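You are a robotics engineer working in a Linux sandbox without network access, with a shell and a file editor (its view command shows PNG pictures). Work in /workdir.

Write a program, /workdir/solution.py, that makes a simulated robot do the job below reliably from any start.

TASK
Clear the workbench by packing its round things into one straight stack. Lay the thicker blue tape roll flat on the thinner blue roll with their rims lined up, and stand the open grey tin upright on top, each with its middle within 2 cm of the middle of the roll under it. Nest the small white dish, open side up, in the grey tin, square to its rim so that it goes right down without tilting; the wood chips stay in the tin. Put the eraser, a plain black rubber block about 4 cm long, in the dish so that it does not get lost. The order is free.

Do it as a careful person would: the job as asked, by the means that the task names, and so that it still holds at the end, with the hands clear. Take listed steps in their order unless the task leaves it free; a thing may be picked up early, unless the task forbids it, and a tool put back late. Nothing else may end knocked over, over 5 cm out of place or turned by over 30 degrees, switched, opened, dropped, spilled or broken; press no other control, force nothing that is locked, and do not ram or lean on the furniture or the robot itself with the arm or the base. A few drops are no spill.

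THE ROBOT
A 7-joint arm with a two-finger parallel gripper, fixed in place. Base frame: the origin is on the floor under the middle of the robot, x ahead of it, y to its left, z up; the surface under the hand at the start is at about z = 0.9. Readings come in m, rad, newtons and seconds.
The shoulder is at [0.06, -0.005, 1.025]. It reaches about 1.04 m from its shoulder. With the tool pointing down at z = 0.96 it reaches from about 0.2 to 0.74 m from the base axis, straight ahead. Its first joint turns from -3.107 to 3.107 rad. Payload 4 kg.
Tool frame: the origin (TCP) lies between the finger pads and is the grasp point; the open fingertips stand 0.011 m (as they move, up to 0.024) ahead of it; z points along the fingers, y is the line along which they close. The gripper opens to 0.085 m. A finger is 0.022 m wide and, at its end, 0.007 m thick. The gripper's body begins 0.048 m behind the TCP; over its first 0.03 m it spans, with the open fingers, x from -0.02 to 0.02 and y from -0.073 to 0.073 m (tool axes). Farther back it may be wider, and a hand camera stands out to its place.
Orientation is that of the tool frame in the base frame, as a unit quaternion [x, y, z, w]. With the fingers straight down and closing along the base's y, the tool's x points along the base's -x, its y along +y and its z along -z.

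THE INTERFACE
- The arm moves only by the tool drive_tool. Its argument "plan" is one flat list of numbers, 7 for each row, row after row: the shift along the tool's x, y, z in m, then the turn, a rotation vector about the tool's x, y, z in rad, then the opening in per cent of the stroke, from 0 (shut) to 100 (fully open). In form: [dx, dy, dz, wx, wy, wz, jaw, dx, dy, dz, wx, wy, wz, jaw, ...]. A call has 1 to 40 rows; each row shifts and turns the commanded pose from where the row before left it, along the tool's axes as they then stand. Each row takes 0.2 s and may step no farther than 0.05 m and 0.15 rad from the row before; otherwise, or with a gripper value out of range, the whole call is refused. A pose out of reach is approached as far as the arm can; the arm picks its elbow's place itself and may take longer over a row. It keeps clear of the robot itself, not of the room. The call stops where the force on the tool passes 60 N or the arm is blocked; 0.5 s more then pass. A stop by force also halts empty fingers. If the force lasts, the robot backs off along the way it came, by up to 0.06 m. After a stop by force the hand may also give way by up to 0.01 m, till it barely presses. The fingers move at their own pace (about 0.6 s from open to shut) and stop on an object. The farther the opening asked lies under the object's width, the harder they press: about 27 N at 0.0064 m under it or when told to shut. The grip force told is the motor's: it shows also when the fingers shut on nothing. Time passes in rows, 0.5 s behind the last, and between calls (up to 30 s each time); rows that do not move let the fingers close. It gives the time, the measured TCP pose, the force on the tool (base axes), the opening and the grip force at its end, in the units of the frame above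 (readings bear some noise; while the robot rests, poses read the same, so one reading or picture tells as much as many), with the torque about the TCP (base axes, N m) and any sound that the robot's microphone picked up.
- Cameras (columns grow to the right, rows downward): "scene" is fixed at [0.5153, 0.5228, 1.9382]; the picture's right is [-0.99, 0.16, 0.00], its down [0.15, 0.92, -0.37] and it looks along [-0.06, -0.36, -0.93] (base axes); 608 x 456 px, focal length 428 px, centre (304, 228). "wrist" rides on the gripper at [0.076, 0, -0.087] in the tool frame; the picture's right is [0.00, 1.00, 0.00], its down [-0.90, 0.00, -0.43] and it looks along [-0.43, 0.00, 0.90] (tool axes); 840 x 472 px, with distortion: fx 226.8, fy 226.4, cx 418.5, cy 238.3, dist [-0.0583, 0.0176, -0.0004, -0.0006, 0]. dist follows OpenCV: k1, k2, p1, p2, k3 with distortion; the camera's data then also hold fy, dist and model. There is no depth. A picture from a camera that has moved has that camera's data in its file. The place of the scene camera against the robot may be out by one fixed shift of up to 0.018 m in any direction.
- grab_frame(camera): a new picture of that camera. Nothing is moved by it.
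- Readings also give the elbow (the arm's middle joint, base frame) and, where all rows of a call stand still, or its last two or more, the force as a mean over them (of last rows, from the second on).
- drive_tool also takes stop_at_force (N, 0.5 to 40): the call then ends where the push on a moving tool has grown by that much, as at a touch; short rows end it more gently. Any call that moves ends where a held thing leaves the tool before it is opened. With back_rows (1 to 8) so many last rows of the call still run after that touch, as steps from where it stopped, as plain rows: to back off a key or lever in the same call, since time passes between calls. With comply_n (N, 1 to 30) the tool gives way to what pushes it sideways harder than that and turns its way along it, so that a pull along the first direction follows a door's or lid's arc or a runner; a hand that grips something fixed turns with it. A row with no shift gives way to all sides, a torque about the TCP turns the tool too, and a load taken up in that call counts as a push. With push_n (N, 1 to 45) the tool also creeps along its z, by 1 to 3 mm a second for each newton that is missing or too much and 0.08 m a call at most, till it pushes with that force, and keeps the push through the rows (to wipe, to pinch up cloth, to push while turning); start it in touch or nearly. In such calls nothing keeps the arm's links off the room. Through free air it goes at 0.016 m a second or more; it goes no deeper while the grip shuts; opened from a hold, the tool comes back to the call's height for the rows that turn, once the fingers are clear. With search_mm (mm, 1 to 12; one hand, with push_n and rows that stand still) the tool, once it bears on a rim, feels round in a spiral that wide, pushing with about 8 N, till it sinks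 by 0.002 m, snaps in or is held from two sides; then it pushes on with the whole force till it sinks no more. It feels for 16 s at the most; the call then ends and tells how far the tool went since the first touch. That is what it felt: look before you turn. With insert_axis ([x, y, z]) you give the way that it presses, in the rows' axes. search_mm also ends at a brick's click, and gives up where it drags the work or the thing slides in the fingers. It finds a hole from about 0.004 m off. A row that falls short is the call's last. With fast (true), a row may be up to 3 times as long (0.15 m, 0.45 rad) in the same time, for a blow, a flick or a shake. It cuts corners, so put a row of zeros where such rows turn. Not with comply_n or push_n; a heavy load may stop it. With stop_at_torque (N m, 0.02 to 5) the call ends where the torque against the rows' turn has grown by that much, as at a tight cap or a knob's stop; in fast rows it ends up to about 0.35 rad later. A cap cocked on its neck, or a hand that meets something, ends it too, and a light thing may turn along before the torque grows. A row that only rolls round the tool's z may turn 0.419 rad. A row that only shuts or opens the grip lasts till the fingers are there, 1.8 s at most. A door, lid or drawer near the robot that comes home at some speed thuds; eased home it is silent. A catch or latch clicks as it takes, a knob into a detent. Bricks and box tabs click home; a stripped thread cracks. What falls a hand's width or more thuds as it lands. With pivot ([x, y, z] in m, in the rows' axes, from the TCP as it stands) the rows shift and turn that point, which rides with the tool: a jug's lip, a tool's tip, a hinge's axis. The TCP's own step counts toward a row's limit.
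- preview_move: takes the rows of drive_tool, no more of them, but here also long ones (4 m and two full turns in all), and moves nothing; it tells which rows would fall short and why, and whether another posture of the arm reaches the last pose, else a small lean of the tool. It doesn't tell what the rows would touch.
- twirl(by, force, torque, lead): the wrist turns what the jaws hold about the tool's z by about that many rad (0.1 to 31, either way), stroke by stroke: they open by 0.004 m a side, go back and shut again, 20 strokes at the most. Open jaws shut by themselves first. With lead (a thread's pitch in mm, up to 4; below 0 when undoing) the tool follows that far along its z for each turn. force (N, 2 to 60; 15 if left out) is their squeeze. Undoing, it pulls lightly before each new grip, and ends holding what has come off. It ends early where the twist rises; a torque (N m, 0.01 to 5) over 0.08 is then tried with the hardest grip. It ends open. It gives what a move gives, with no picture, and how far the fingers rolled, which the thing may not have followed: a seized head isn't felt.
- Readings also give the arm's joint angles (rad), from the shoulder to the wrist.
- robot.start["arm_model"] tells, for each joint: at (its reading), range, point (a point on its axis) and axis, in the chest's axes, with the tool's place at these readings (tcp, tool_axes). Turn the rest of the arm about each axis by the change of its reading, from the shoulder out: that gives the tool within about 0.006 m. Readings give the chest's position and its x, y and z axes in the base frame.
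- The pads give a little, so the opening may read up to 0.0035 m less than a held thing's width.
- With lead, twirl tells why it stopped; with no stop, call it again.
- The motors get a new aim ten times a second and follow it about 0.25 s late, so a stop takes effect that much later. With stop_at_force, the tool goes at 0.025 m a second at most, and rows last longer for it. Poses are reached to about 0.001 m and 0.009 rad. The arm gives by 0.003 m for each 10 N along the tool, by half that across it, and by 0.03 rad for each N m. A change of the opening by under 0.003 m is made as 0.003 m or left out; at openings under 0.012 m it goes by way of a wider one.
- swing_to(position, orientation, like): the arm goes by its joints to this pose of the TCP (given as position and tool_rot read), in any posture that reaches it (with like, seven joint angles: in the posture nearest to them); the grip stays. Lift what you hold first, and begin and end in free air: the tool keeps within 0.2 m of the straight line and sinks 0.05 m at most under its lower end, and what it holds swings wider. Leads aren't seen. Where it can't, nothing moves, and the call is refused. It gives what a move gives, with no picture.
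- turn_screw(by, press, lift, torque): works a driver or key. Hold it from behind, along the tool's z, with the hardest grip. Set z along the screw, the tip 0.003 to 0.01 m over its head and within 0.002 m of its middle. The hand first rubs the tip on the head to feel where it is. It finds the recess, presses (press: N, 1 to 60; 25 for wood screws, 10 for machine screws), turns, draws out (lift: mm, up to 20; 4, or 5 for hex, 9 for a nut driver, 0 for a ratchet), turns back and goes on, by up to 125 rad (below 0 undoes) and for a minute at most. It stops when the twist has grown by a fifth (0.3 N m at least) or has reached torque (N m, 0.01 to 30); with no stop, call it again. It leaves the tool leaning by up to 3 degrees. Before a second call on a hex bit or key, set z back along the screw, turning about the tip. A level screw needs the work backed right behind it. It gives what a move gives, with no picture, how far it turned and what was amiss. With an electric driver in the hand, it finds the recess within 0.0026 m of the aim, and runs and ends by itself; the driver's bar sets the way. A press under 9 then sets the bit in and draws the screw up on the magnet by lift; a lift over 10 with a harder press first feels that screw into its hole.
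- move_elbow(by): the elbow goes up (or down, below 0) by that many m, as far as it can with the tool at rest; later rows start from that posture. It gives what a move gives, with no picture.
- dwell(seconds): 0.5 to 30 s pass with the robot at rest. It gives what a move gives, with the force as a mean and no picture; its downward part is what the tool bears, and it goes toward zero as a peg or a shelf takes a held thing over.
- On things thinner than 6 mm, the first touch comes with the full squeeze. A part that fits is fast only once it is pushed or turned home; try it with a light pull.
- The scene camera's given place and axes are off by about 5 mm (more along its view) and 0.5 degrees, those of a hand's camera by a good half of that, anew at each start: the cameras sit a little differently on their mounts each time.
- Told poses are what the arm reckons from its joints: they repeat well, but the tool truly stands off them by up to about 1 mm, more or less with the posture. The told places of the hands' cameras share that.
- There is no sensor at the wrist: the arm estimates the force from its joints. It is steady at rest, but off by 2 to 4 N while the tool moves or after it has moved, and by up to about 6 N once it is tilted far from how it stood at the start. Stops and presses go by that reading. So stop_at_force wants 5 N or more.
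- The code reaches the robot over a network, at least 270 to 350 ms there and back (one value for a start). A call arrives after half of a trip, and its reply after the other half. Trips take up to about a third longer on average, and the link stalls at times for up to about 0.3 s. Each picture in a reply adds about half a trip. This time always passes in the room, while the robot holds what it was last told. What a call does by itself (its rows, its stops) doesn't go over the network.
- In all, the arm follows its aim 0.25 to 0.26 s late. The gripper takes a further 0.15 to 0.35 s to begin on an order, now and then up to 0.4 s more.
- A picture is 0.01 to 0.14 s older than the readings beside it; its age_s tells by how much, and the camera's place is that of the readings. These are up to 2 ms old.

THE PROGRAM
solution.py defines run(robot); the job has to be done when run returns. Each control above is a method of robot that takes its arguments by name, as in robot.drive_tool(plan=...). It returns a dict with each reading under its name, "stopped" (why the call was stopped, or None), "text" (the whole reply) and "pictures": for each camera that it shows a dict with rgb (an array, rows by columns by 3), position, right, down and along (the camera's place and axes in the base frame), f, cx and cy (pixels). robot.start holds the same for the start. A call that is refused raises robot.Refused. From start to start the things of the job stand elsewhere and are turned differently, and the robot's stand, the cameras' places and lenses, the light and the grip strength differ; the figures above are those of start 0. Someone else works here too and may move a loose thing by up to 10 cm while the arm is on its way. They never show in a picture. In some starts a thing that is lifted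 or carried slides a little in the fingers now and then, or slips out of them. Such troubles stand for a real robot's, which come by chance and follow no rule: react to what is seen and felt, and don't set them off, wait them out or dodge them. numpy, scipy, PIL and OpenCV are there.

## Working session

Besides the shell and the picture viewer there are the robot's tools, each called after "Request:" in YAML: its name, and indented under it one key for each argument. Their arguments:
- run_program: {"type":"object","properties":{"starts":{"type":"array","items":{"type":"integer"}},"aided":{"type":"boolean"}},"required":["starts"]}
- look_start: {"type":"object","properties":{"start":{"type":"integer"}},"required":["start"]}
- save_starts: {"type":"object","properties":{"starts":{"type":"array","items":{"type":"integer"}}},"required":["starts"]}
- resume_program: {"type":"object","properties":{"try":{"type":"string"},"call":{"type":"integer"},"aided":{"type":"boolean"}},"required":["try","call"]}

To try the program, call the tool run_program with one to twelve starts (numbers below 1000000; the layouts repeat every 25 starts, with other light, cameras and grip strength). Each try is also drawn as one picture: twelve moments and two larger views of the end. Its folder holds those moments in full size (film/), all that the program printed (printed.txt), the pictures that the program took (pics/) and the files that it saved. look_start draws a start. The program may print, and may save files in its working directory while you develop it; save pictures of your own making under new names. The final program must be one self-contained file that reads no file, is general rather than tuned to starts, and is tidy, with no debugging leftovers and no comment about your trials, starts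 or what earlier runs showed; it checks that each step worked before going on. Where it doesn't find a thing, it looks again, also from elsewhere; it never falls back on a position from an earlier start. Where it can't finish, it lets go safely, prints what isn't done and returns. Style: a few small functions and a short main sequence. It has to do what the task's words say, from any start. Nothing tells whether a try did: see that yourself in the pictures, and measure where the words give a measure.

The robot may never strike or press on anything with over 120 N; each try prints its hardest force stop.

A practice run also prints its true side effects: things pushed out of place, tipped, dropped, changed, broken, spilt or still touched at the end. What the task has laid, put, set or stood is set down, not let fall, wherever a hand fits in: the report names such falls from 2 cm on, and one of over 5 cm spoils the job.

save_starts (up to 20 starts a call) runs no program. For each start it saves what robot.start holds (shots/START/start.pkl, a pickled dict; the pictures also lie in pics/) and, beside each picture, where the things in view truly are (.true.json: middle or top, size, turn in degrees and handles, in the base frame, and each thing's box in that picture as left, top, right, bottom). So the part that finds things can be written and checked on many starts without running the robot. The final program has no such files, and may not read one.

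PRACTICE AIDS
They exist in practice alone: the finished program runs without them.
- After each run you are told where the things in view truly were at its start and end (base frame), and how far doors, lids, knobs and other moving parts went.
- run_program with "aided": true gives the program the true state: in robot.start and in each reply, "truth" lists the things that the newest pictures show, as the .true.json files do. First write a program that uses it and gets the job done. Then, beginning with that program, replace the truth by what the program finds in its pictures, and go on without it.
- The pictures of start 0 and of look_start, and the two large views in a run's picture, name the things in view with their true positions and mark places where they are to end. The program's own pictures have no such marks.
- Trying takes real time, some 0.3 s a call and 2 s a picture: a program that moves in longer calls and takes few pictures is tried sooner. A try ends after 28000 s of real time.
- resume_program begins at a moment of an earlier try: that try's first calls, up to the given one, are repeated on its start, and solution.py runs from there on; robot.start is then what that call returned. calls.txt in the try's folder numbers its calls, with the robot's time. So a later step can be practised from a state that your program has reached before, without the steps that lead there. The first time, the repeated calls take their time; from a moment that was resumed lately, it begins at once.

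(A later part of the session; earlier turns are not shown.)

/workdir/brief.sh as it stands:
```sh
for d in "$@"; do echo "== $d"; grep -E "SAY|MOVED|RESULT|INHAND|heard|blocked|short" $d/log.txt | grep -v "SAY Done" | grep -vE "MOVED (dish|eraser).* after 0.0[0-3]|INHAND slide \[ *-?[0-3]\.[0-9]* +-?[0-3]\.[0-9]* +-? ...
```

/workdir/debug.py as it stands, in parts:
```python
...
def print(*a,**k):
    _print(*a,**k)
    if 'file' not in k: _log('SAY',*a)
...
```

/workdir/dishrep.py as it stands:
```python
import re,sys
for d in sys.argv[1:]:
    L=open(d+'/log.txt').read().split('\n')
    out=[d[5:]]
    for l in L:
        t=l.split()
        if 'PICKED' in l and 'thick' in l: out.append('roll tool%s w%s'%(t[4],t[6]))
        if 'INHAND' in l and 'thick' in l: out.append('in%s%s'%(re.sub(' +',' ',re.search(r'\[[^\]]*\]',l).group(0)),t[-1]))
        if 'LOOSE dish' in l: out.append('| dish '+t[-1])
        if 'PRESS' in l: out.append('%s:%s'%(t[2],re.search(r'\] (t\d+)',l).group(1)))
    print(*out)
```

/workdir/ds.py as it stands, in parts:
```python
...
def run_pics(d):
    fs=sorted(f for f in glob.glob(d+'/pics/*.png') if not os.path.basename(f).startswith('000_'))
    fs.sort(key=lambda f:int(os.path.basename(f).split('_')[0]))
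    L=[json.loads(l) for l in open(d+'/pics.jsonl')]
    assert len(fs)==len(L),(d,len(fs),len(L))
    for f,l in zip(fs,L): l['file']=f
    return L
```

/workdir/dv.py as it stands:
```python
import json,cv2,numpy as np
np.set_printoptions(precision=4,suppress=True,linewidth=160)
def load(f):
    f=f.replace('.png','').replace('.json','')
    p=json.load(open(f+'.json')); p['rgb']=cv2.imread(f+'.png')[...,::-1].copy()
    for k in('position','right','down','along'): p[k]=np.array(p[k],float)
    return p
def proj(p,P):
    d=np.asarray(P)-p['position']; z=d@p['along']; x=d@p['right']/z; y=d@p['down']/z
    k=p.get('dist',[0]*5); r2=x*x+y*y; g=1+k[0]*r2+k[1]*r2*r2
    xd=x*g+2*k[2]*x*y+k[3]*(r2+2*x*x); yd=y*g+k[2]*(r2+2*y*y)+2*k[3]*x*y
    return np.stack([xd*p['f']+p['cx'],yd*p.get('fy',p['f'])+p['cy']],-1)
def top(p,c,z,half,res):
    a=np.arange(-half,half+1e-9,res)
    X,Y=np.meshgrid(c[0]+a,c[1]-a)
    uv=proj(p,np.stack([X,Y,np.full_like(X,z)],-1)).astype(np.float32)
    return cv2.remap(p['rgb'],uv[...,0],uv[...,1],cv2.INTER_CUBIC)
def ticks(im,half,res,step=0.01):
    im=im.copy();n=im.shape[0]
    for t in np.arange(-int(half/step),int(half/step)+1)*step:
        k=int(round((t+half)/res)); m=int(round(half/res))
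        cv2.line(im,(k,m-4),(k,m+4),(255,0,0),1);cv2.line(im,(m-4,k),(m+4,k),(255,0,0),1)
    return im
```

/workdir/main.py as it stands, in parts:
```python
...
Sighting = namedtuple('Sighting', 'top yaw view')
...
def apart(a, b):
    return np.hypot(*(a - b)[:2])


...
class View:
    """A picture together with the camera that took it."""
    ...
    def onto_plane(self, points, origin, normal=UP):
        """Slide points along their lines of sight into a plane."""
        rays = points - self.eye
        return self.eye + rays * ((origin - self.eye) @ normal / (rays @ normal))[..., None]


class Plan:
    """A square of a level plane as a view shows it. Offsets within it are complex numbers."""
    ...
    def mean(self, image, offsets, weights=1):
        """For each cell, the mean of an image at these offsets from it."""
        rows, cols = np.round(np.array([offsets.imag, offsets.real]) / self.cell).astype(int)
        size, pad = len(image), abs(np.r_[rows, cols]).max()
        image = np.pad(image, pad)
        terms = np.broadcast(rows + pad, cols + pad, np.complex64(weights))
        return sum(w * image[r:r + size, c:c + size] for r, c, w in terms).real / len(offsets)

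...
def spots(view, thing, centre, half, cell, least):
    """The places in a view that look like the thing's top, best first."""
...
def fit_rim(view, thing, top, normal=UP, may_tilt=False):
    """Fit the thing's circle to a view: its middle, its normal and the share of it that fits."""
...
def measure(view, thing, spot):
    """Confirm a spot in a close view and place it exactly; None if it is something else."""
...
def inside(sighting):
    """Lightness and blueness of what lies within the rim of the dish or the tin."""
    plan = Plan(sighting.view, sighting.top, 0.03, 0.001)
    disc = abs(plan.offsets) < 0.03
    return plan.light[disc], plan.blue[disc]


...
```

Request:
run_program:
  starts: [28,29,30,31,32,33,34,35,37,38]
  aided: true

```text
start 28: the program ran to its end; ended at 214 s after 115 calls; force stops 0; side effects: none; picture: runs/020_start28/film.png
truly, at the start (base frame, m): blue masking tape roll middle [0.445, 0.405, 0.971], turned -45.0 degrees; masking tape middle [0.585, 0.184, 0.912], turned 29.0 degrees; scrap tin middle [0.732, -0.032, 0.93], turned 10.0 degrees; white oil dish middle [0.496, -0.001, 0.918], turned 3.0 degrees; black eraser middle [0.268, 0.627, 0.914], turned -39.0 degrees; mahogany offcut middle [0.193, 0.317, 0.933], turned -90.0 degrees; inner handscrew handle middle [0.345, 0.425, 0.927], turned to -0.0 degrees (shut 0.0, open 360.0); blue pencil middle [0.346, 0.356, 0.906], turned -117.0 degrees; wooden handscrew clamp middle [0.402, 0.422, 0.925], turned -108.0 degrees; fret spacing card middle [0.389, 0.246, 0.902], turned -107.0 degrees; spiral notepad middle [0.301, 0.464, 0.905], turned -111.0 degrees; handscrew jaw middle [0.455, 0.421, 0.925], turned to -0.0 degrees (shut -12.0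, open 38.0); outer handscrew handle middle [0.518, 0.369, 0.926], turned to -0.0 degrees (shut 0.0, open 360.0); loose ebony fretboard middle [0.233, 0.518, 0.912], turned -132.0 degrees; green bench mat middle [0.212, 0.519, 0.901], turned -45.0 degrees; small glue bottle middle [0.211, 0.555, 0.911], turned -133.0 degrees
truly, at the end (base frame, m): blue masking tape roll middle [0.585, 0.185, 0.949], turned -67.0 degrees; masking tape middle [0.585, 0.184, 0.912], turned 29.0 degrees; scrap tin middle [0.587, 0.178, 1.003], turned 32.0 degrees; white oil dish middle [0.587, 0.178, 1.019], turned 20.0 degrees; black eraser middle [0.586, 0.177, 1.01], turned -162.0 degrees; fret spacing card middle [0.389, 0.246, 0.902], turned -107.0 degrees; outer handscrew handle middle [0.518, 0.369, 0.926], turned to -0.0 degrees (shut 0.0, open 360.0); handscrew jaw middle [0.455, 0.421, 0.925], turned to -0.0 degrees (shut -12.0, open 38.0); blue pencil middle [0.346, 0.356, 0.906], turned -117.0 degrees; wooden handscrew clamp middle [0.402, 0.422, 0.925], turned -108.0 degrees; inner handscrew handle middle [0.345, 0.425, 0.927], turned to -0.0 degrees (shut 0.0, open 360.0); mahogany offcut middle [0.193, 0.317, 0.933], turned -90.0 degrees; spiral notepad middle [0.301, 0.464, 0.905], turned -111.0 degrees
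truly, parts that move: inner handscrew handle turns from 0 (shut) to 360 (open) degrees: -0 at the start, -0 to -0 on the way, -0 at the end; handscrew jaw turns from -12 (shut) to 38 (open) degrees: -0 at the start, -0 to -0 on the way, -0 at the end; outer handscrew handle turns from 0 (shut) to 360 (open) degrees: -0 at the start, -0 to -0 on the way, -0 at the end
Done.

start 29: the program ran to its end; ended at 226 s after 117 calls; force stops 0; side effects: none; picture: runs/020_start29/film.png
truly, at the start (base frame, m): blue masking tape roll middle [0.445, 0.405, 0.971], turned -45.0 degrees; masking tape middle [0.601, 0.194, 0.912], turned -148.0 degrees; scrap tin middle [0.696, -0.1, 0.93], turned -147.0 degrees; white oil dish middle [0.52, 0.06, 0.918], turned 101.0 degrees; black eraser middle [0.268, 0.627, 0.914], turned -39.0 degrees; fret spacing card middle [0.389, 0.246, 0.902], turned -107.0 degrees; blue pencil middle [0.346, 0.356, 0.906], turned -117.0 degrees; wooden handscrew clamp middle [0.402, 0.422, 0.925], turned -108.0 degrees; outer handscrew handle middle [0.518, 0.369, 0.926], turned to -0.0 degrees (shut 0.0, open 360.0); inner handscrew handle middle [0.345, 0.425, 0.927], turned to -0.0 degrees (shut 0.0, open 360.0); handscrew jaw middle [0.455, 0.421, 0.925], turned to -0.0 degrees (shut -12.0, open 38.0); mahogany offcut middle [0.193, 0.317, 0.933], turned -90.0 degrees; spiral notepad middle [0.301, 0.464, 0.905], turned -111.0 degrees; loose ebony fretboard middle [0.233, 0.518, 0.912], turned -132.0 degrees; green bench mat middle [0.212, 0.519, 0.901], turned -45.0 degrees; steel hook rule middle [0.374, 0.58, 0.907], turned -154.0 degrees
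truly, at the end (base frame, m): blue masking tape roll middle [0.599, 0.195, 0.949], turned -67.0 degrees; masking tape middle [0.601, 0.194, 0.912], turned -148.0 degrees; scrap tin middle [0.601, 0.19, 1.003], turned -118.0 degrees; white oil dish middle [0.6, 0.19, 1.014], turned 113.0 degrees; black eraser middle [0.599, 0.191, 1.006], turned -159.0 degrees; fret spacing card middle [0.389, 0.246, 0.902], turned -107.0 degrees; outer handscrew handle middle [0.518, 0.369, 0.926], turned to -0.0 degrees (shut 0.0, open 360.0); handscrew jaw middle [0.455, 0.421, 0.925], turned to -0.0 degrees (shut -12.0, open 38.0); blue pencil middle [0.346, 0.356, 0.906], turned -117.0 degrees; wooden handscrew clamp middle [0.402, 0.422, 0.925], turned -108.0 degrees; inner handscrew handle middle [0.345, 0.425, 0.927], turned to 0.0 degrees (shut 0.0, open 360.0); mahogany offcut middle [0.193, 0.317, 0.933], turned -90.0 degrees; spiral notepad middle [0.301, 0.464, 0.905], turned -111.0 degrees
truly, parts that move: outer handscrew handle turns from 0 (shut) to 360 (open) degrees: -0 at the start, -0 to -0 on the way, -0 at the end; inner handscrew handle turns from 0 (shut) to 360 (open) degrees: -0 at the start, -0 to -0 on the way, 0 at the end; handscrew jaw turns from -12 (shut) to 38 (open) degrees: -0 at the start, -0 to -0 on the way, -0 at the end
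Done.

start 30: the program ran to its end; ended at 212 s after 121 calls; force stops 0; side effects: none; picture: runs/020_start30/film.png
truly, at the start (base frame, m): blue masking tape roll middle [0.48, 0.37, 0.971], turned -45.0 degrees; masking tape middle [0.786, 0.058, 0.912], turned -65.0 degrees; scrap tin middle [0.672, -0.025, 0.93], turned -172.0 degrees; white oil dish middle [0.643, 0.17, 0.918], turned -33.0 degrees; black eraser middle [0.303, 0.592, 0.914], turned -39.0 degrees; fret spacing card middle [0.425, 0.211, 0.902], turned -107.0 degrees; blue pencil middle [0.381, 0.32, 0.906], turned -117.0 degrees; wooden handscrew clamp middle [0.438, 0.387, 0.925], turned -108.0 degrees; inner handscrew handle middle [0.38, 0.39, 0.927], turned to -0.0 degrees (shut 0.0, open 360.0); mahogany offcut middle [0.228, 0.282, 0.933], turned -90.0 degrees; handscrew jaw middle [0.49, 0.386, 0.925], turned to -0.0 degrees (shut -12.0, open 38.0); outer handscrew handle middle [0.553, 0.333, 0.926], turned to -0.0 degrees (shut 0.0, open 360.0); spiral notepad middle [0.336, 0.429, 0.905], turned -111.0 degrees; loose ebony fretboard middle [0.268, 0.483, 0.912], turned -132.0 degrees; green bench mat middle [0.247, 0.483, 0.901], turned -45.0 degrees; steel hook rule middle [0.41, 0.545, 0.907], turned -154.0 degrees
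truly, at the end (base frame, m): blue masking tape roll middle [0.788, 0.058, 0.949], turned -76.0 degrees; masking tape middle [0.786, 0.058, 0.912], turned -65.0 degrees; scrap tin middle [0.791, 0.052, 1.003], turned -165.0 degrees; white oil dish middle [0.791, 0.052, 1.015], turned -36.0 degrees; black eraser middle [0.791, 0.051, 1.006], turned -166.0 degrees; outer handscrew handle middle [0.553, 0.333, 0.926], turned to -0.0 degrees (shut 0.0, open 360.0); fret spacing card middle [0.425, 0.211, 0.902], turned -107.0 degrees; handscrew jaw middle [0.49, 0.386, 0.925], turned to -0.0 degrees (shut -12.0, open 38.0)
truly, parts that move: inner handscrew handle turns from 0 (shut) to 360 (open) degrees: -0 at the start, -0 to -0 on the way, -0 at the end; handscrew jaw turns from -12 (shut) to 38 (open) degrees: -0 at the start, -0 to -0 on the way, -0 at the end; outer handscrew handle turns from 0 (shut) to 360 (open) degrees: -0 at the start, -0 to -0 on the way, -0 at the end
Done.

start 31: the program ran to its end; ended at 208 s after 115 calls; force stops 0; side effects: none; picture: runs/020_start31/film.png
truly, at the start (base frame, m): blue masking tape roll middle [0.516, 0.405, 0.971], turned -45.0 degrees; masking tape middle [0.758, 0.34, 0.912], turned -92.0 degrees; scrap tin middle [0.711, -0.157, 0.93], turned -58.0 degrees; white oil dish middle [0.568, 0.05, 0.918], turned 104.0 degrees; black eraser middle [0.338, 0.627, 0.914], turned -39.0 degrees; mahogany offcut middle [0.263, 0.317, 0.933], turned -90.0 degrees; fret spacing card middle [0.46, 0.246, 0.902], turned -107.0 degrees; blue pencil middle [0.416, 0.356, 0.906], turned -117.0 degrees; inner handscrew handle middle [0.416, 0.425, 0.927], turned to -0.0 degrees (shut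 0.0, open 360.0); wooden handscrew clamp middle [0.473, 0.422, 0.925], turned -108.0 degrees; handscrew jaw middle [0.525, 0.421, 0.925], turned to -0.0 degrees (shut -12.0, open 38.0); outer handscrew handle middle [0.588, 0.369, 0.926], turned to -0.0 degrees (shut 0.0, open 360.0); spiral notepad middle [0.371, 0.464, 0.905], turned -111.0 degrees
truly, at the end (base frame, m): blue masking tape roll middle [0.761, 0.344, 0.949], turned -57.0 degrees; masking tape middle [0.758, 0.34, 0.912], turned -92.0 degrees; scrap tin middle [0.761, 0.339, 1.003], turned -22.0 degrees; white oil dish middle [0.761, 0.339, 1.015], turned 132.0 degrees; black eraser middle [0.76, 0.338, 1.006], turned -146.0 degrees; outer handscrew handle middle [0.588, 0.369, 0.926], turned to -0.0 degrees (shut 0.0, open 360.0); handscrew jaw middle [0.525, 0.421, 0.925], turned to -0.0 degrees (shut -12.0, open 38.0); wooden handscrew clamp middle [0.473, 0.422, 0.925], turned -108.0 degrees; fret spacing card middle [0.46, 0.246, 0.902], turned -107.0 degrees; inner handscrew handle middle [0.416, 0.425, 0.927], turned to 0.0 degrees (shut 0.0, open 360.0); spiral notepad middle [0.371, 0.464, 0.905], turned -111.0 degrees; steel hook rule middle [0.445, 0.58, 0.907], turned -154.0 degrees; mahogany offcut middle [0.263, 0.317, 0.933], turned -90.0 degrees
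truly, parts that move: inner handscrew handle turns from 0 (shut) to 360 (open) degrees: -0 at the start, -0 to -0 on the way, 0 at the end; handscrew jaw turns from -12 (shut) to 38 (open) degrees: -0 at the start, -0 to -0 on the way, -0 at the end; outer handscrew handle turns from 0 (shut) to 360 (open) degrees: -0 at the start, -0 to -0 on the way, -0 at the end
Done.

start 32: the program ran to its end; ended at 218 s after 123 calls; force stops 0; side effects: none; picture: runs/020_start32/film.png
truly, at the start (base frame, m): blue masking tape roll middle [0.48, 0.37, 0.971], turned -45.0 degrees; masking tape middle [0.691, 0.308, 0.912], turned -52.0 degrees; scrap tin middle [0.794, 0.082, 0.93], turned -115.0 degrees; white oil dish middle [0.585, -0.007, 0.918], turned -112.0 degrees; black eraser middle [0.303, 0.592, 0.914], turned -39.0 degrees; mahogany offcut middle [0.228, 0.282, 0.933], turned -90.0 degrees; inner handscrew handle middle [0.38, 0.39, 0.927], turned to -0.0 degrees (shut 0.0, open 360.0); blue pencil middle [0.381, 0.32, 0.906], turned -117.0 degrees; spiral notepad middle [0.336, 0.429, 0.905], turned -111.0 degrees; loose ebony fretboard middle [0.268, 0.483, 0.912], turned -132.0 degrees; wooden handscrew clamp middle [0.438, 0.387, 0.925], turned -108.0 degrees; green bench mat middle [0.247, 0.483, 0.901], turned -45.0 degrees; fret spacing card middle [0.425, 0.211, 0.902], turned -107.0 degrees; small glue bottle middle [0.246, 0.52, 0.911], turned -133.0 degrees; handscrew jaw middle [0.49, 0.386, 0.925], turned to -0.0 degrees (shut -12.0, open 38.0); guitar neck middle [0.04, 0.516, 0.976], turned 63.0 degrees
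truly, at the end (base frame, m): blue masking tape roll middle [0.691, 0.312, 0.949], turned -57.0 degrees; masking tape middle [0.691, 0.308, 0.912], turned -52.0 degrees; scrap tin middle [0.694, 0.307, 1.003], turned -98.0 degrees; white oil dish middle [0.694, 0.307, 1.018], turned -78.0 degrees; black eraser middle [0.693, 0.306, 1.009], turned -146.0 degrees; outer handscrew handle middle [0.553, 0.333, 0.926], turned to -0.0 degrees (shut 0.0, open 360.0); handscrew jaw middle [0.49, 0.386, 0.925], turned to -0.0 degrees (shut -12.0, open 38.0); wooden handscrew clamp middle [0.438, 0.387, 0.925], turned -108.0 degrees; fret spacing card middle [0.425, 0.211, 0.902], turned -107.0 degrees; blue pencil middle [0.381, 0.32, 0.906], turned -117.0 degrees; inner handscrew handle middle [0.38, 0.39, 0.927], turned to 0.0 degrees (shut 0.0, open 360.0); spiral notepad middle [0.336, 0.429, 0.905], turned -111.0 degrees; steel hook rule middle [0.41, 0.545, 0.907], turned -154.0 degrees; mahogany offcut middle [0.228, 0.282, 0.933], turned -90.0 degrees
truly, parts that move: inner handscrew handle turns from 0 (shut) to 360 (open) degrees: -0 at the start, -0 to -0 on the way, 0 at the end; handscrew jaw turns from -12 (shut) to 38 (open) degrees: -0 at the start, -0 to -0 on the way, -0 at the end; outer handscrew handle turns from 0 (shut) to 360 (open) degrees: -0 at the start, -0 to -0 on the way, -0 at the end; blue bar clamp handle turns from 0 (shut) to 360 (open) degrees: -0 at the start, -0 to -0 on the way, -0 at the end; blue bar clamp jaw slides from 0 (shut) to 420 (open) mm: 0 at the start, 0 to 0 on the way, 0 at the end; grey bar clamp jaw slides from 0 (shut) to 420 (open) mm: 0 at the start, 0 to 0 on the way, 0 at the end; grey bar clamp handle turns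 from 0 (shut) to 360 (open) degrees: 0 at the start, 0 to 0 on the way, 0 at the end
Done.

start 33: the program ran to its end; ended at 264 s after 141 calls; force stops 0; side effects: none; picture: runs/020_start33/film.png
truly, at the start (base frame, m): blue masking tape roll middle [0.48, 0.37, 0.971], turned -45.0 degrees; masking tape middle [0.793, 0.195, 0.912], turned 116.0 degrees; scrap tin middle [0.653, -0.102, 0.93], turned 108.0 degrees; white oil dish middle [0.503, -0.016, 0.918], turned -85.0 degrees; black eraser middle [0.303, 0.592, 0.914], turned -39.0 degrees; mahogany offcut middle [0.228, 0.282, 0.933], turned -90.0 degrees; loose ebony fretboard middle [0.268, 0.483, 0.912], turned -132.0 degrees; inner handscrew handle middle [0.38, 0.39, 0.927], turned to -0.0 degrees (shut 0.0, open 360.0); spiral notepad middle [0.336, 0.429, 0.905], turned -111.0 degrees; blue pencil middle [0.381, 0.32, 0.906], turned -117.0 degrees; green bench mat middle [0.247, 0.483, 0.901], turned -45.0 degrees; guitar neck middle [0.04, 0.516, 0.976], turned 63.0 degrees; small glue bottle middle [0.246, 0.52, 0.911], turned -133.0 degrees; wooden handscrew clamp middle [0.438, 0.387, 0.925], turned -108.0 degrees; fret spacing card middle [0.425, 0.211, 0.902], turned -107.0 degrees; handscrew jaw middle [0.49, 0.386, 0.925], turned to -0.0 degrees (shut -12.0, open 38.0)
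truly, at the end (base frame, m): blue masking tape roll middle [0.794, 0.195, 0.949], turned -65.0 degrees; masking tape middle [0.793, 0.195, 0.912], turned 116.0 degrees; scrap tin middle [0.796, 0.19, 1.003], turned 132.0 degrees; white oil dish middle [0.796, 0.19, 1.019], turned -62.0 degrees; black eraser middle [0.795, 0.189, 1.01], turned -159.0 degrees; outer handscrew handle middle [0.553, 0.333, 0.926], turned to 0.0 degrees (shut 0.0, open 360.0); fret spacing card middle [0.425, 0.211, 0.902], turned -107.0 degrees; handscrew jaw middle [0.49, 0.386, 0.925], turned to -0.0 degrees (shut -12.0, open 38.0); wooden handscrew clamp middle [0.438, 0.387, 0.925], turned -108.0 degrees; inner handscrew handle middle [0.38, 0.39, 0.927], turned to -0.0 degrees (shut 0.0, open 360.0)
truly, parts that move: inner handscrew handle turns from 0 (shut) to 360 (open) degrees: -0 at the start, -0 to -0 on the way, -0 at the end; handscrew jaw turns from -12 (shut) to 38 (open) degrees: -0 at the start, -0 to -0 on the way, -0 at the end; outer handscrew handle turns from 0 (shut) to 360 (open) degrees: -0 at the start, -0 to -0 on the way, 0 at the end
Setback: the dish slipped out of the fingers
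Done.

start 34: the program ran to its end; ended at 211 s after 121 calls; force stops 0; side effects: none; picture: runs/020_start34/film.png
truly, at the start (base frame, m): blue masking tape roll middle [0.48, 0.441, 0.971], turned -45.0 degrees; masking tape middle [0.677, 0.303, 0.912], turned 97.0 degrees; scrap tin middle [0.794, 0.127, 0.93], turned 61.0 degrees; white oil dish middle [0.549, 0.149, 0.918], turned 29.0 degrees; black eraser middle [0.303, 0.663, 0.914], turned -39.0 degrees; fret spacing card middle [0.425, 0.281, 0.902], turned -107.0 degrees; mahogany offcut middle [0.228, 0.352, 0.933], turned -90.0 degrees; blue pencil middle [0.381, 0.391, 0.906], turned -117.0 degrees; inner handscrew handle middle [0.38, 0.461, 0.927], turned to -0.0 degrees (shut 0.0, open 360.0); wooden handscrew clamp middle [0.438, 0.458, 0.925], turned -108.0 degrees; outer handscrew handle middle [0.553, 0.404, 0.926], turned to -0.0 degrees (shut 0.0, open 360.0); handscrew jaw middle [0.49, 0.456, 0.925], turned to -0.0 degrees (shut -12.0, open 38.0); spiral notepad middle [0.336, 0.499, 0.905], turned -111.0 degrees
truly, at the end (base frame, m): blue masking tape roll middle [0.678, 0.303, 0.949], turned -62.0 degrees; masking tape middle [0.677, 0.303, 0.912], turned 97.0 degrees; scrap tin middle [0.681, 0.299, 1.003], turned 77.0 degrees; white oil dish middle [0.681, 0.299, 1.019], turned 38.0 degrees; black eraser middle [0.681, 0.299, 1.01], turned -153.0 degrees; outer handscrew handle middle [0.553, 0.404, 0.926], turned to -0.0 degrees (shut 0.0, open 360.0); fret spacing card middle [0.425, 0.281, 0.902], turned -107.0 degrees; handscrew jaw middle [0.49, 0.456, 0.925], turned to -0.0 degrees (shut -12.0, open 38.0); wooden handscrew clamp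 middle [0.438, 0.458, 0.925], turned -108.0 degrees; blue pencil middle [0.381, 0.391, 0.906], turned -117.0 degrees; inner handscrew handle middle [0.38, 0.461, 0.927], turned to 0.0 degrees (shut 0.0, open 360.0); spiral notepad middle [0.336, 0.499, 0.905], turned -111.0 degrees; mahogany offcut middle [0.228, 0.352, 0.933], turned -90.0 degrees; steel hook rule middle [0.41, 0.616, 0.907], turned -154.0 degrees
truly, parts that move: inner handscrew handle turns from 0 (shut) to 360 (open) degrees: -0 at the start, -0 to -0 on the way, 0 at the end; outer handscrew handle turns from 0 (shut) to 360 (open) degrees: -0 at the start, -0 to -0 on the way, -0 at the end; handscrew jaw turns from -12 (shut) to 38 (open) degrees: -0 at the start, -0 to -0 on the way, -0 at the end
Done.

start 35: the program ran to its end; ended at 241 s after 127 calls; force stops 0; side effects: none; picture: runs/020_start35/film.png
truly, at the start (base frame, m): blue masking tape roll middle [0.445, 0.405, 0.971], turned -45.0 degrees; masking tape middle [0.648, 0.205, 0.912], turned 134.0 degrees; scrap tin middle [0.718, 0.083, 0.93], turned 180.0 degrees; white oil dish middle [0.496, 0.038, 0.918], turned 32.0 degrees; black eraser middle [0.268, 0.627, 0.914], turned -39.0 degrees; fret spacing card middle [0.389, 0.246, 0.902], turned -107.0 degrees; blue bar clamp pad middle [0.485, -0.074, 0.747], slid to -0.0 (shut 0.0, open 0.025); wood chip middle [0.718, 0.065, 0.908], turned -172.0 degrees; wood chip middle [0.718, 0.083, 0.908], turned -176.0 degrees; blue bar clamp jaw middle [0.513, -0.102, 0.734], slid to 0.0 (shut 0.0, open 0.42); blue bar clamp middle [0.425, -0.014, 0.734], turned -45.0 degrees; wood chip middle [0.718, 0.101, 0.908], turned 180.0 degrees
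truly, at the end (base frame, m): blue masking tape roll middle [0.647, 0.205, 0.949], turned -67.0 degrees; masking tape middle [0.648, 0.205, 0.912], turned 134.0 degrees; scrap tin middle [0.65, 0.199, 1.003], turned -168.0 degrees; white oil dish middle [0.65, 0.199, 1.015], turned 38.0 degrees; black eraser middle [0.648, 0.198, 1.006], turned -169.0 degrees; outer handscrew handle middle [0.518, 0.369, 0.926], turned to 0.0 degrees (shut 0.0, open 360.0); fret spacing card middle [0.389, 0.246, 0.902], turned -107.0 degrees; handscrew jaw middle [0.455, 0.421, 0.925], turned to 0.0 degrees (shut -12.0, open 38.0); wooden handscrew clamp middle [0.402, 0.422, 0.925], turned -108.0 degrees; blue pencil middle [0.346, 0.356, 0.906], turned -117.0 degrees; inner handscrew handle middle [0.345, 0.425, 0.927], turned to -0.0 degrees (shut 0.0, open 360.0); mahogany offcut middle [0.193, 0.317, 0.933], turned -90.0 degrees; spiral notepad middle [0.301, 0.464, 0.905], turned -111.0 degrees
truly, parts that move: blue bar clamp pad slides from 0 (shut) to 25 (open) mm: -0 at the start, -0 to -0 on the way, -0 at the end; blue bar clamp jaw slides from 0 (shut) to 420 (open) mm: 0 at the start, 0 to 0 on the way, 0 at the end; outer handscrew handle turns from 0 (shut) to 360 (open) degrees: -0 at the start, -0 to -0 on the way, 0 at the end; handscrew jaw turns from -12 (shut) to 38 (open) degrees: -0 at the start, -0 to -0 on the way, 0 at the end; inner handscrew handle turns from 0 (shut) to 360 (open) degrees: -0 at the start, -0 to -0 on the way, -0 at the end
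Setback: stopped in row 3: the held thing left the tool; the commanded pose is now the measured one
Done.

start 37: the program ran to its end; ended at 772 s after 443 calls; force stops 0; side effects: none; picture: runs/020_start37/film.png
truly, at the start (base frame, m): blue masking tape roll middle [0.48, 0.441, 0.971], turned -45.0 degrees; masking tape middle [0.822, 0.263, 0.912], turned -4.0 degrees; scrap tin middle [0.736, -0.029, 0.93], turned -153.0 degrees; white oil dish middle [0.704, 0.169, 0.918], turned -84.0 degrees; black eraser middle [0.303, 0.663, 0.914], turned -39.0 degrees; fret spacing card middle [0.425, 0.281, 0.902], turned -107.0 degrees; mahogany offcut middle [0.228, 0.352, 0.933], turned -90.0 degrees; blue pencil middle [0.381, 0.391, 0.906], turned -117.0 degrees; blue bar clamp middle [0.46, 0.022, 0.734], turned -45.0 degrees; outer handscrew handle middle [0.553, 0.404, 0.926], turned to -0.0 degrees (shut 0.0, open 360.0); wooden handscrew clamp middle [0.438, 0.458, 0.925], turned -108.0 degrees; blue bar clamp pad middle [0.521, -0.039, 0.747], slid to -0.0 (shut 0.0, open 0.025); inner handscrew handle middle [0.38, 0.461, 0.927], turned to -0.0 degrees (shut 0.0, open 360.0)
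truly, at the end (base frame, m): blue masking tape roll middle [0.821, 0.266, 0.949], turned -65.0 degrees; masking tape middle [0.822, 0.263, 0.912], turned -4.0 degrees; scrap tin middle [0.828, 0.257, 1.004], turned -124.0 degrees; white oil dish middle [0.826, 0.259, 1.014], turned -73.0 degrees; black eraser middle [0.826, 0.259, 1.006], turned -153.0 degrees; outer handscrew handle middle [0.553, 0.404, 0.926], turned to -0.0 degrees (shut 0.0, open 360.0); fret spacing card middle [0.425, 0.281, 0.902], turned -107.0 degrees; handscrew jaw middle [0.49, 0.456, 0.925], turned to -0.0 degrees (shut -12.0, open 38.0); wooden handscrew clamp middle [0.438, 0.458, 0.925], turned -108.0 degrees; blue pencil middle [0.381, 0.391, 0.906], turned -117.0 degrees
truly, parts that move: outer handscrew handle turns from 0 (shut) to 360 (open) degrees: -0 at the start, -0 to -0 on the way, -0 at the end; blue bar clamp pad slides from 0 (shut) to 25 (open) mm: -0 at the start, -0 to -0 on the way, -0 at the end; inner handscrew handle turns from 0 (shut) to 360 (open) degrees: -0 at the start, -0 to -0 on the way, 0 at the end; handscrew jaw turns from -12 (shut) to 38 (open) degrees: -0 at the start, -0 to -0 on the way, -0 at the end; blue bar clamp jaw slides from 0 (shut) to 420 (open) mm: 0 at the start, 0 to 0 on the way, 0 at the end; blue bar clamp handle turns from 0 (shut) to 360 (open) degrees: -0 at the start, -0 to -0 on the way, -0 at the end; vice jaw slides from 0 (shut) to 130 (open) mm: 14 at the start, 14 to 14 on the way, 14 at the end
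Setback: cannot find the tin
Setback: cannot find the tin
Setback: cannot find the tin
Setback: cannot find the tin
Setback: cannot find the tin
Done.

start 38: the program ran to its end; ended at 1294 s after 683 calls; force stops 0; side effects: none; picture: runs/020_start38/film.png
truly, at the start (base frame, m): blue masking tape roll middle [0.516, 0.405, 0.971], turned -45.0 degrees; masking tape middle [0.827, 0.179, 0.912], turned 92.0 degrees; scrap tin middle [0.798, 0.014, 0.93], turned -134.0 degrees; white oil dish middle [0.56, 0.064, 0.918], turned -27.0 degrees; black eraser middle [0.338, 0.627, 0.914], turned -39.0 degrees; fret spacing card middle [0.46, 0.246, 0.902], turned -107.0 degrees; mahogany offcut middle [0.263, 0.317, 0.933], turned -90.0 degrees; blue pencil middle [0.416, 0.356, 0.906], turned -117.0 degrees; wooden handscrew clamp middle [0.473, 0.422, 0.925], turned -108.0 degrees; outer handscrew handle middle [0.588, 0.369, 0.926], turned to -0.0 degrees (shut 0.0, open 360.0); inner handscrew handle middle [0.416, 0.425, 0.927], turned to -0.0 degrees (shut 0.0, open 360.0); handscrew jaw middle [0.525, 0.421, 0.925], turned to -0.0 degrees (shut -12.0, open 38.0); spiral notepad middle [0.371, 0.464, 0.905], turned -111.0 degrees
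truly, at the end (base frame, m): blue masking tape roll middle [0.828, 0.18, 0.949], turned -69.0 degrees; masking tape middle [0.827, 0.178, 0.912], turned 92.0 degrees; scrap tin middle [0.831, 0.175, 1.003], turned -121.0 degrees; white oil dish middle [0.83, 0.176, 1.014], turned -18.0 degrees; black eraser middle [0.831, 0.177, 1.005], turned -163.0 degrees
truly, parts that move: outer handscrew handle turns from 0 (shut) to 360 (open) degrees: -0 at the start, -0 to -0 on the way, -0 at the end; inner handscrew handle turns from 0 (shut) to 360 (open) degrees: -0 at the start, -0 to -0 on the way, 0 at the end; handscrew jaw turns from -12 (shut) to 38 (open) degrees: -0 at the start, -0 to -0 on the way, -0 at the end; vice jaw slides from 0 (shut) to 130 (open) mm: 14 at the start, 14 to 14 on the way, 14 at the end; vice tommy bar slides from 0 (shut) to 160 (open) mm: -0 at the start, -0 to -0 on the way, -0 at the end; blue bar clamp handle turns from 0 (shut) to 360 (open) degrees: -0 at the start, -0 to -0 on the way, -0 at the end; blue bar clamp jaw slides from 0 (shut) to 420 (open) mm: 0 at the start, 0 to 0 on the way, 0 at the end; grey bar clamp handle turns from 0 (shut) to 360 (open) degrees: 0 at the start, 0 to 0 on the way, 0 at the end
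Setback: the eraser did not come to rest on the dish
Setback: cannot find the tin
Setback: cannot find the tin
Setback: cannot find the tin
Setback: cannot find the tin
Setback: cannot find the tin
Setback: cannot find the tin
Setback: cannot find the tin
Setback: cannot find the tin
Setback: cannot find the tin
Not done: tin to thick roll
```

```bash
cd /workdir; python3 dishrep.py runs/020*; bash brief.sh runs/020* | grep -v "cannot find"; grep -B7 -A2 "eraser did not" runs/020_start38/log.txt | cut -c1-150;  grep -B4 -A2 "SAY Setback" runs/020_start35/log.txt | cut -c1-150; for s in 37 38; do grep -B8 -m1 "cannot find" runs/020_start$s/log.txt >/dev/null; grep -E "fit tin|LOOSE tin" runs/020_start$s/log.txt | tail -n +5 | head -8; done
```

```text
020_start28 roll tool0 w0.0157 in[-0.6 0.8 -1.8]t0 | dish t1 4.6:t1 4.4:t1
020_start29 roll tool0 w0.0156 in[-1.1 0. -3.8]t0 | dish t2 0.3:t1 0.5:t1
020_start30 roll tool18 w0.0164 in[-0.8 0.8 2.2]t1 | dish t1 -0.0:t1 -1.0:t1
020_start31 roll tool26 w0.0172 in[ 1.7 0.7 -1.1]t5 | dish t1 -1.0:t0 1.5:t0
020_start32 roll tool14 w0.016 in[ 0.3 1.1 -1.3]t1 | dish t1 4.0:t1 3.9:t1
020_start33 roll tool23 w0.0167 in[-0.2 -0.4 -2.4]t0 | dish t2 5.6:t1 4.3:t1
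020_start34 roll tool11 w0.0156 in[0.3 2.1 1.9]t1 | dish t1 2.6:t1 0.7:t1
020_start35 roll tool0 w0.0155 in[-0.5 -0.1 -2.5]t0 | dish t1 -inf:t1
020_start37 roll tool31 w0.0183 in[-0.7 -0.4 1.7]t1 | dish t4 0.2:t3 -0.5:t3
020_start38 roll tool28 w0.0171 in[-0.4 0. -1.5]t1 | dish t4 -inf:t4 -inf:t3
== runs/020_start28
213.2 RESULT thick roll [0. 1. 37.] t0 tin [2. -7. 54.] t0 dish [0. 0. 16.] t1 eraser [-1. -1. -9.] t1
== runs/020_start29
225.3 RESULT thick roll [-2. 1. 37.] t0 tin [2. -5. 54.] t0 dish [-1. 0. 11.] t1 eraser [-1. 1. -8.] t1
== runs/020_start30
211.0 RESULT thick roll [2. 0. 37.] t0 tin [3. -6. 54.] t0 dish [0. 0. 12.] t1 eraser [0. -1. -9.] t1
== runs/020_start31
 61.3 INHAND slide [1.7 0.7 -1.1] thick roll [0.761, 0.342, 0.954] t5
207.3 RESULT thick roll [3. 4. 37.] t0 tin [0. -5. 54.] t0 dish [0. 0. 12.] t0 eraser [-1. -1. -9.] t0
== runs/020_start32
156.8 INHAND slide [-0.1 -0.8 -9.1] dish [0.794, 0.081, 0.951] t3
217.7 RESULT thick roll [0. 4. 37.] t0 tin [3. -5. 54.] t0 dish [0. 0. 15.] t1 eraser [-1. -1. -9.] t1
== runs/020_start33
164.9 SAY Setback: the dish slipped out of the fingers
263.6 RESULT thick roll [1. 0. 37.] t0 tin [2. -5. 54.] t0 dish [0. 0. 16.] t1 eraser [-1. -1. -9.] t1
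== runs/020_start34
210.3 RESULT thick roll [1. 0. 37.] t0 tin [3. -4. 54.] t0 dish [0. 0. 16.] t1 eraser [0. 0. -9.] t1
== runs/020_start35
202.7 SAY Setback: stopped in row 3: the held thing left the tool; the commanded pose is now the measured one
240.3 RESULT thick roll [-1. 0. 37.] t0 tin [3. -6. 54.] t0 dish [0. 0. 12.] t0 eraser [-2. -1. -9.] t0
== runs/020_start37
767.1 MOVED eraser [0.82, 0.261, 1.005] [0.826, 0.259, 1.006] tilt 12 tcp before 0.286 after 0.044
771.0 RESULT thick roll [-1. 3. 37.] t0 tin [7. -9. 55.] t13 dish [-2. 2. 10.] t12 eraser [0. 0. -8.] t12
== runs/020_start38
145.6 SAY Setback: the eraser did not come to rest on the dish
1294.1 SAY Not done: tin to thick roll
1294.1 RESULT thick roll [1. 2. 37.] t0 tin [3. -5. 54.] t0 dish [-1. 1. 11.] t4 eraser [1. 1. -9.] t4
133.9   mv 63   [0.3373 0.6272 1.0391] F [0.0, -0.2, -0.1] w 0.0186 j [ 1.1  0.9 -0.3  0.6  0.3  1.5  1.2]  
138.0   mv 64   [0.7306 0.1554 1.0374] F [-0.4, -0.1, -0.8] w 0.0186 j [ 0.2  0.9  0.   0.6 -0.   1.5  0. ]  
138.0    fit dish moved [ 2.5  1.  -5.5] err [266.1 115.1  -5. ] share 0.70
138.0 FOUND dish [0.8251 0.1788 0.937 ] err [265.1 114.8   0.5] chips 0.00 dark 0.00 calls 3
140.3   mv 66   [0.8167 0.1768 1.0393] F [-0.9, 0.1, -0.6] w 0.0186 j [ 0.2  0.9  0.   0.5 -0.   1.3  0. ]  
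145.6   mv 67 G [0.8164 0.1771 0.9595] F [0.7, 0.3, 1.1] w 0.0182 j [ 0.2  1.   0.   0.6 -0.   1.1  0. ] stopped in row 23: the force on the tool chan
145.6 SETTLE 29.9 eraser
145.6 SAY Setback: the eraser did not come to rest on the dish
147.7   mv 68   [0.8164 0.1773 1.0402] F [-0.1, 0.0, -1.0] w 0.0182 j [ 0.2  0.9  0.   0.5 -0.   1.3  0. ]  
152.5   mv 69   [0.3355 0.6266 1.0389] F [-0.3, -1.6, 0.0] w 0.0182 j [ 1.1  0.9 -0.3  0.6  0.2  1.6  1.2]  
197.6   mv 106 G [0.725  0.0782 0.9988] F [-0.7, 2.7, 2.1] w 0.0653 j [ 0.3  1.   0.7  0.6 -0.5  1.6 -0.6]  
201.3   mv 107 G [0.7255 0.078  0.9781] F [-0.5, 1.7, 15.2] w 0.064 j [ 0.4  0.9  0.7  0.7 -0.5  1.5 -0.5]  
201.3 SETTLE -inf - PRESS dish [0.718, 0.083, 0.942] t1 | tin [0.718, 0.083, 0.93] t0
202.7   mv 108   [0.725  0.0781 1.0057] F [0.4, 0.9, 2.1] w 0.0653 j [ 0.3  0.9  0.7  0.6 -0.5  1.6 -0.6] stopped in row 3: the held thing left the to
202.7 SAY Setback: stopped in row 3: the held thing left the tool; the commanded pose is now the measured one
204.0   mv 109   [0.7246 0.0779 1.0401] F [0.4, 2.7, 1.0] w 0.0657 j [ 0.3  0.9  0.7  0.5 -0.5  1.7 -0.6]  
207.3 swing [ 0.4  0.1  0.4  1.1 -0.   2.   0.1] None
182.5    fit tin moved [ 0.1  2.9 -9.5] err [-0.6  0.6 -9.5] share 0.96
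195.5    fit tin moved [ 2.  -0.9 -9.8] err [-1.1  0.1 -9.8] share 0.97
209.2    fit tin moved [ -3.   -0.4 -10.3] err [ -1.1  -0.3 -10.3] share 0.97
210.8    fit tin moved [ -2.9   0.1 -10.2] err [ -1.   -0.3 -10.2] share 0.95
237.1 LOOSE tin [0.823, 0.26, 1.003] t0
238.8    fit tin moved [  8.1   1.4 -13. ] err [  2.2   1.2 -13. ] share 0.93
248.6    fit tin moved [  7.9   4.7 -12.5] err [  2.    1.5 -12.5] share 0.93
250.2    fit tin moved [  4.1   4.4 -12.4] err [  2.2   1.2 -12.4] share 0.94
282.6    fit tin moved [ -1.9  -0.  -10.7] err [  0.8   0.8 -10.7] share 0.93
284.3    fit tin moved [  0.7   2.9 -10.5] err [  0.7   0.8 -10.5] share 0.93
309.9 LOOSE tin [0.831, 0.175, 1.003] t0
311.4    fit tin moved [  1.7   2.9 -12.5] err [  2.9   2.1 -12.5] share 0.91
318.9    fit tin moved [  2.5   2.9 -12.5] err [  3.3   2.1 -12.5] share 0.91
323.1    fit tin moved [  1.3   2.1 -12.4] err [  2.6   2.3 -12.4] share 0.95
427.2    fit tin moved [  1.9   2.8 -12.8] err [  3.2   1.9 -12.8] share 0.90
437.6    fit tin moved [  0.8   2.6 -12.5] err [  2.5   2.2 -12.5] share 0.93
```

```bash
cd /workdir; grep FOUND runs/020_start38/log.txt | head -12 | cut -c1-120; cat ds.py; ls runs/020_start38/pics | head -50 | tr '\n' ' '
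```

```text
 19.4 FOUND thick roll [0.5141 0.4057 0.9961] err [-1.9  0.7  1.1]  calls 7
 40.5 FOUND thin roll [0.8278 0.1794 0.9242] err [ 0.8  0.4 -0.3]  calls 3
 44.1 FOUND thick roll [0.5158 0.4058 0.9954] err [-0.2  0.8  0.4]  calls 2
 45.9 FOUND thick roll [0.5158 0.4059 0.9953] err [-0.2  0.9  0.3]  calls 2
 60.2 FOUND thin roll [0.828  0.1796 0.9245] err [ 1.   0.6 -0. ]  calls 3
 77.9 FOUND thick roll [0.8282 0.1802 0.9739] err [0.2 0.2 0.9]  calls 3
 84.1 FOUND tin [0.7989 0.0144 0.96  ] err [ 0.9  0.4 -0. ] chips 0.25 dark 0.00 calls 5
102.3 FOUND dish [0.8251 0.1796 0.937 ] err [265.1 115.6   0.5] chips 0.00 dark 0.00 calls 7
115.2 FOUND eraser [0.3375 0.6284 0.924 ] err [-0.5  1.4  4. ] yaw err 0.3 calls 5
138.0 FOUND dish [0.8251 0.1788 0.937 ] err [265.1 114.8   0.5] chips 0.00 dark 0.00 calls 3
173.8 FOUND eraser [0.3386 0.6272 0.924 ] err [-0.4  0.2  4. ] yaw err 0.4 calls 2
204.4 FOUND dish [0.5601 0.0648 0.937 ] err [0.1 0.8 0.5] chips 0.00 dark 0.00 calls 9
import json,glob,os,numpy as np
from dv import *
def run_pics(d):
    fs=sorted(f for f in glob.glob(d+'/pics/*.png') if not os.path.basename(f).startswith('000_'))
    fs.sort(key=lambda f:int(os.path.basename(f).split('_')[0]))
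    L=[json.loads(l) for l in open(d+'/pics.jsonl')]
    assert len(fs)==len(L),(d,len(fs),len(L))
    for f,l in zip(fs,L): l['file']=f
    return L
000_scene.json 000_scene.png 000_wrist.json 000_wrist.png 003_scene.json 003_scene.png 005_wrist.json 005_wrist.png 008_wrist.json 008_wrist.png 010_wrist.json 010_wrist.png 013_wrist.json 013_wrist.png 015_wrist.json 015_wrist.png 018_wrist.json 018_wrist.png 020_wrist.json 020_wrist.png 021_scene.json 021_scene.png 023_wrist.json 023_wrist.png 026_wrist.json 026_wrist.png 028_wrist.json 028_wrist.png 038_wrist.json 038_wrist.png 049_wrist.json 049_wrist.png 050_scene.json 050_scene.png 052_wrist.json 052_wrist.png 055_wrist.json 055_wrist.png 056_scene.json 056_scene.png 059_wrist.json 059_wrist.png 062_wrist.json 062_wrist.png 064_wrist.json 064_wrist.png 066_scene.json 066_scene.png 068_wrist.json 068_wrist.png 
```

```bash
cd /workdir; cat dv.py | head -30; python3 - <<'E'
from ds import *
import cv2
L=run_pics('runs/020_start38')
i=[k for k,l in enumerate(L) if l['want']=='dish' and l['cam']=='wrist']
ims=[cv2.imread(L[k]['file'])[:300,270:570] for k in i[:3]]
j=[k for k,l in enumerate(L) if l['want']=='dish' and l['cam']=='wrist' and abs(l['p'][1]-0.06)<0.03]
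ims.append(cv2.imread(L[j[0]]['file'])[:300,270:570])
cv2.imwrite('v/a.png',np.hstack(ims))
E
```

```text
import json,cv2,numpy as np
np.set_printoptions(precision=4,suppress=True,linewidth=160)
def load(f):
    f=f.replace('.png','').replace('.json','')
    p=json.load(open(f+'.json')); p['rgb']=cv2.imread(f+'.png')[...,::-1].copy()
    for k in('position','right','down','along'): p[k]=np.array(p[k],float)
    return p
def proj(p,P):
    d=np.asarray(P)-p['position']; z=d@p['along']; x=d@p['right']/z; y=d@p['down']/z
    k=p.get('dist',[0]*5); r2=x*x+y*y; g=1+k[0]*r2+k[1]*r2*r2
    xd=x*g+2*k[2]*x*y+k[3]*(r2+2*x*x); yd=y*g+k[2]*(r2+2*y*y)+2*k[3]*x*y
    return np.stack([xd*p['f']+p['cx'],yd*p.get('fy',p['f'])+p['cy']],-1)
def top(p,c,z,half,res):
    a=np.arange(-half,half+1e-9,res)
    X,Y=np.meshgrid(c[0]+a,c[1]-a)
    uv=proj(p,np.stack([X,Y,np.full_like(X,z)],-1)).astype(np.float32)
    return cv2.remap(p['rgb'],uv[...,0],uv[...,1],cv2.INTER_CUBIC)
def ticks(im,half,res,step=0.01):
    im=im.copy();n=im.shape[0]
    for t in np.arange(-int(half/step),int(half/step)+1)*step:
        k=int(round((t+half)/res)); m=int(round(half/res))
        cv2.line(im,(k,m-4),(k,m+4),(255,0,0),1);cv2.line(im,(m-4,k),(m+4,k),(255,0,0),1)
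    return im
```

View /workdir/v/a.png

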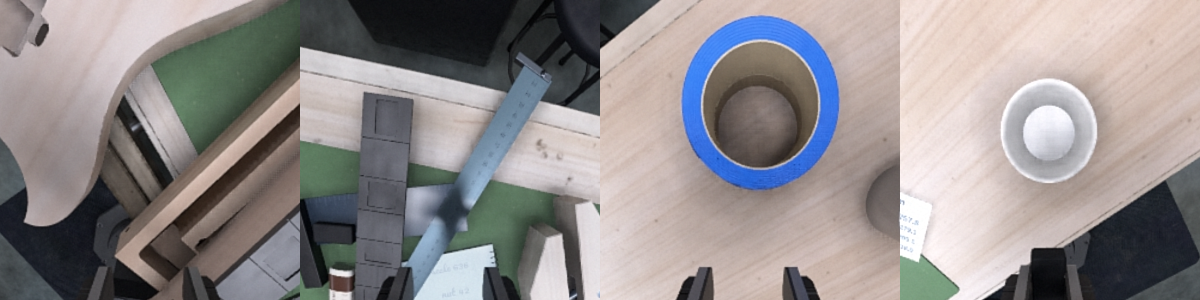

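```bash
cd /workdir; cat > ev.py <<'E'
import sys,glob,pickle,numpy as np
from ds import *
import main as M
from multiprocessing import Pool
THINGS={t.name:t for t in (M.THIN,M.THICK,M.TIN,M.DISH,M.ERASER)}
def one(a):
    d,names=a; out=[]
    for l in run_pics(d):
        if l['cam']!='wrist' or not any(l['shift']): continue
        v=M.View(load(l['file']),np.array(l['shift'])); R=np.array(l['R'])
        for nm in names:
            th=THINGS[nm]
            if l['held']==nm: continue
            t=l['truth'][nm]; true=np.array(t['centre'])+M.UP*th.height/2
            z=M.TABLE+th.height
            aim=v.eye+R[:,2]*(z-v.eye[2])/R[2,2]
            if v.eye[2]>1.22: continue
            f=M.spots(v,th,aim,0.15,0.0015,0.5)
            def off(p): 
                r=p-v.eye; return np.linalg.norm(r-R[:,2]*(r@R[:,2]))
            centred=off(true)<0.012 and l['want']==nm
            if not f:
                if centred: out.append(dict(f=l['file'],nm=nm,kind='MISS nospot'))
                continue
            p=f[0]; good=M.apart(p,true)<0.012 and abs(p[2]-true[2])<0.025
            s=M.measure(v,th,p)
            rec=dict(f=l['file'],nm=nm,good=good,centred=centred,off=off(p),ok=s is not None,p=p,true=true,held=l['held'])
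            if th is not M.ERASER:
                top,_,share=M.fit_rim(v,th,p)[:3] if len(M.fit_rim(v,th,p))==3 else (M.fit_rim(v,th,p)[0],0,M.fit_rim(v,th,p)[1])
                li,bl=M.inside(M.Sighting(v.onto_plane(top,p),0,v))
                pl=M.Plan(v,p,0.07,0.002); o=abs(pl.offsets)
                rec.update(share=share,dz=top[2]-p[2],light=np.median(li),blue=np.median(bl),bluefrac=np.mean(pl.blue[o<0.07]-np.median(bl)>0.35))
            if s: rec['err']=s.top-true
            rec['kind']='TP' if good and s else 'FP' if s else 'MISS' if centred else 'TN'
            out.append(rec)
    return out
if __name__=='__main__':
    names=sys.argv[1].split(','); ds=[d for g in sys.argv[3:] for d in sorted(glob.glob(g))]
    with Pool(2) as p: res=sum(p.map(one,[(d,names) for d in ds],chunksize=1),[])
    pickle.dump(res,open(sys.argv[2],'wb'))
    import collections
    print(sorted(collections.Counter((r['nm'],r['kind']) for r in res).items()))
E
time OMP_NUM_THREADS=1 python3 ev.py tin,dish v/ev1.pkl 'runs/014_*' 'runs/015_*' 'runs/020_*'
```

```text
[(('dish', 'FP'), 18), (('dish', 'TN'), 342), (('dish', 'TP'), 134), (('tin', 'MISS'), 22), (('tin', 'TN'), 181), (('tin', 'TP'), 176)]
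real	0m58.374s
user	1m40.931s
sys	0m1.003s
```

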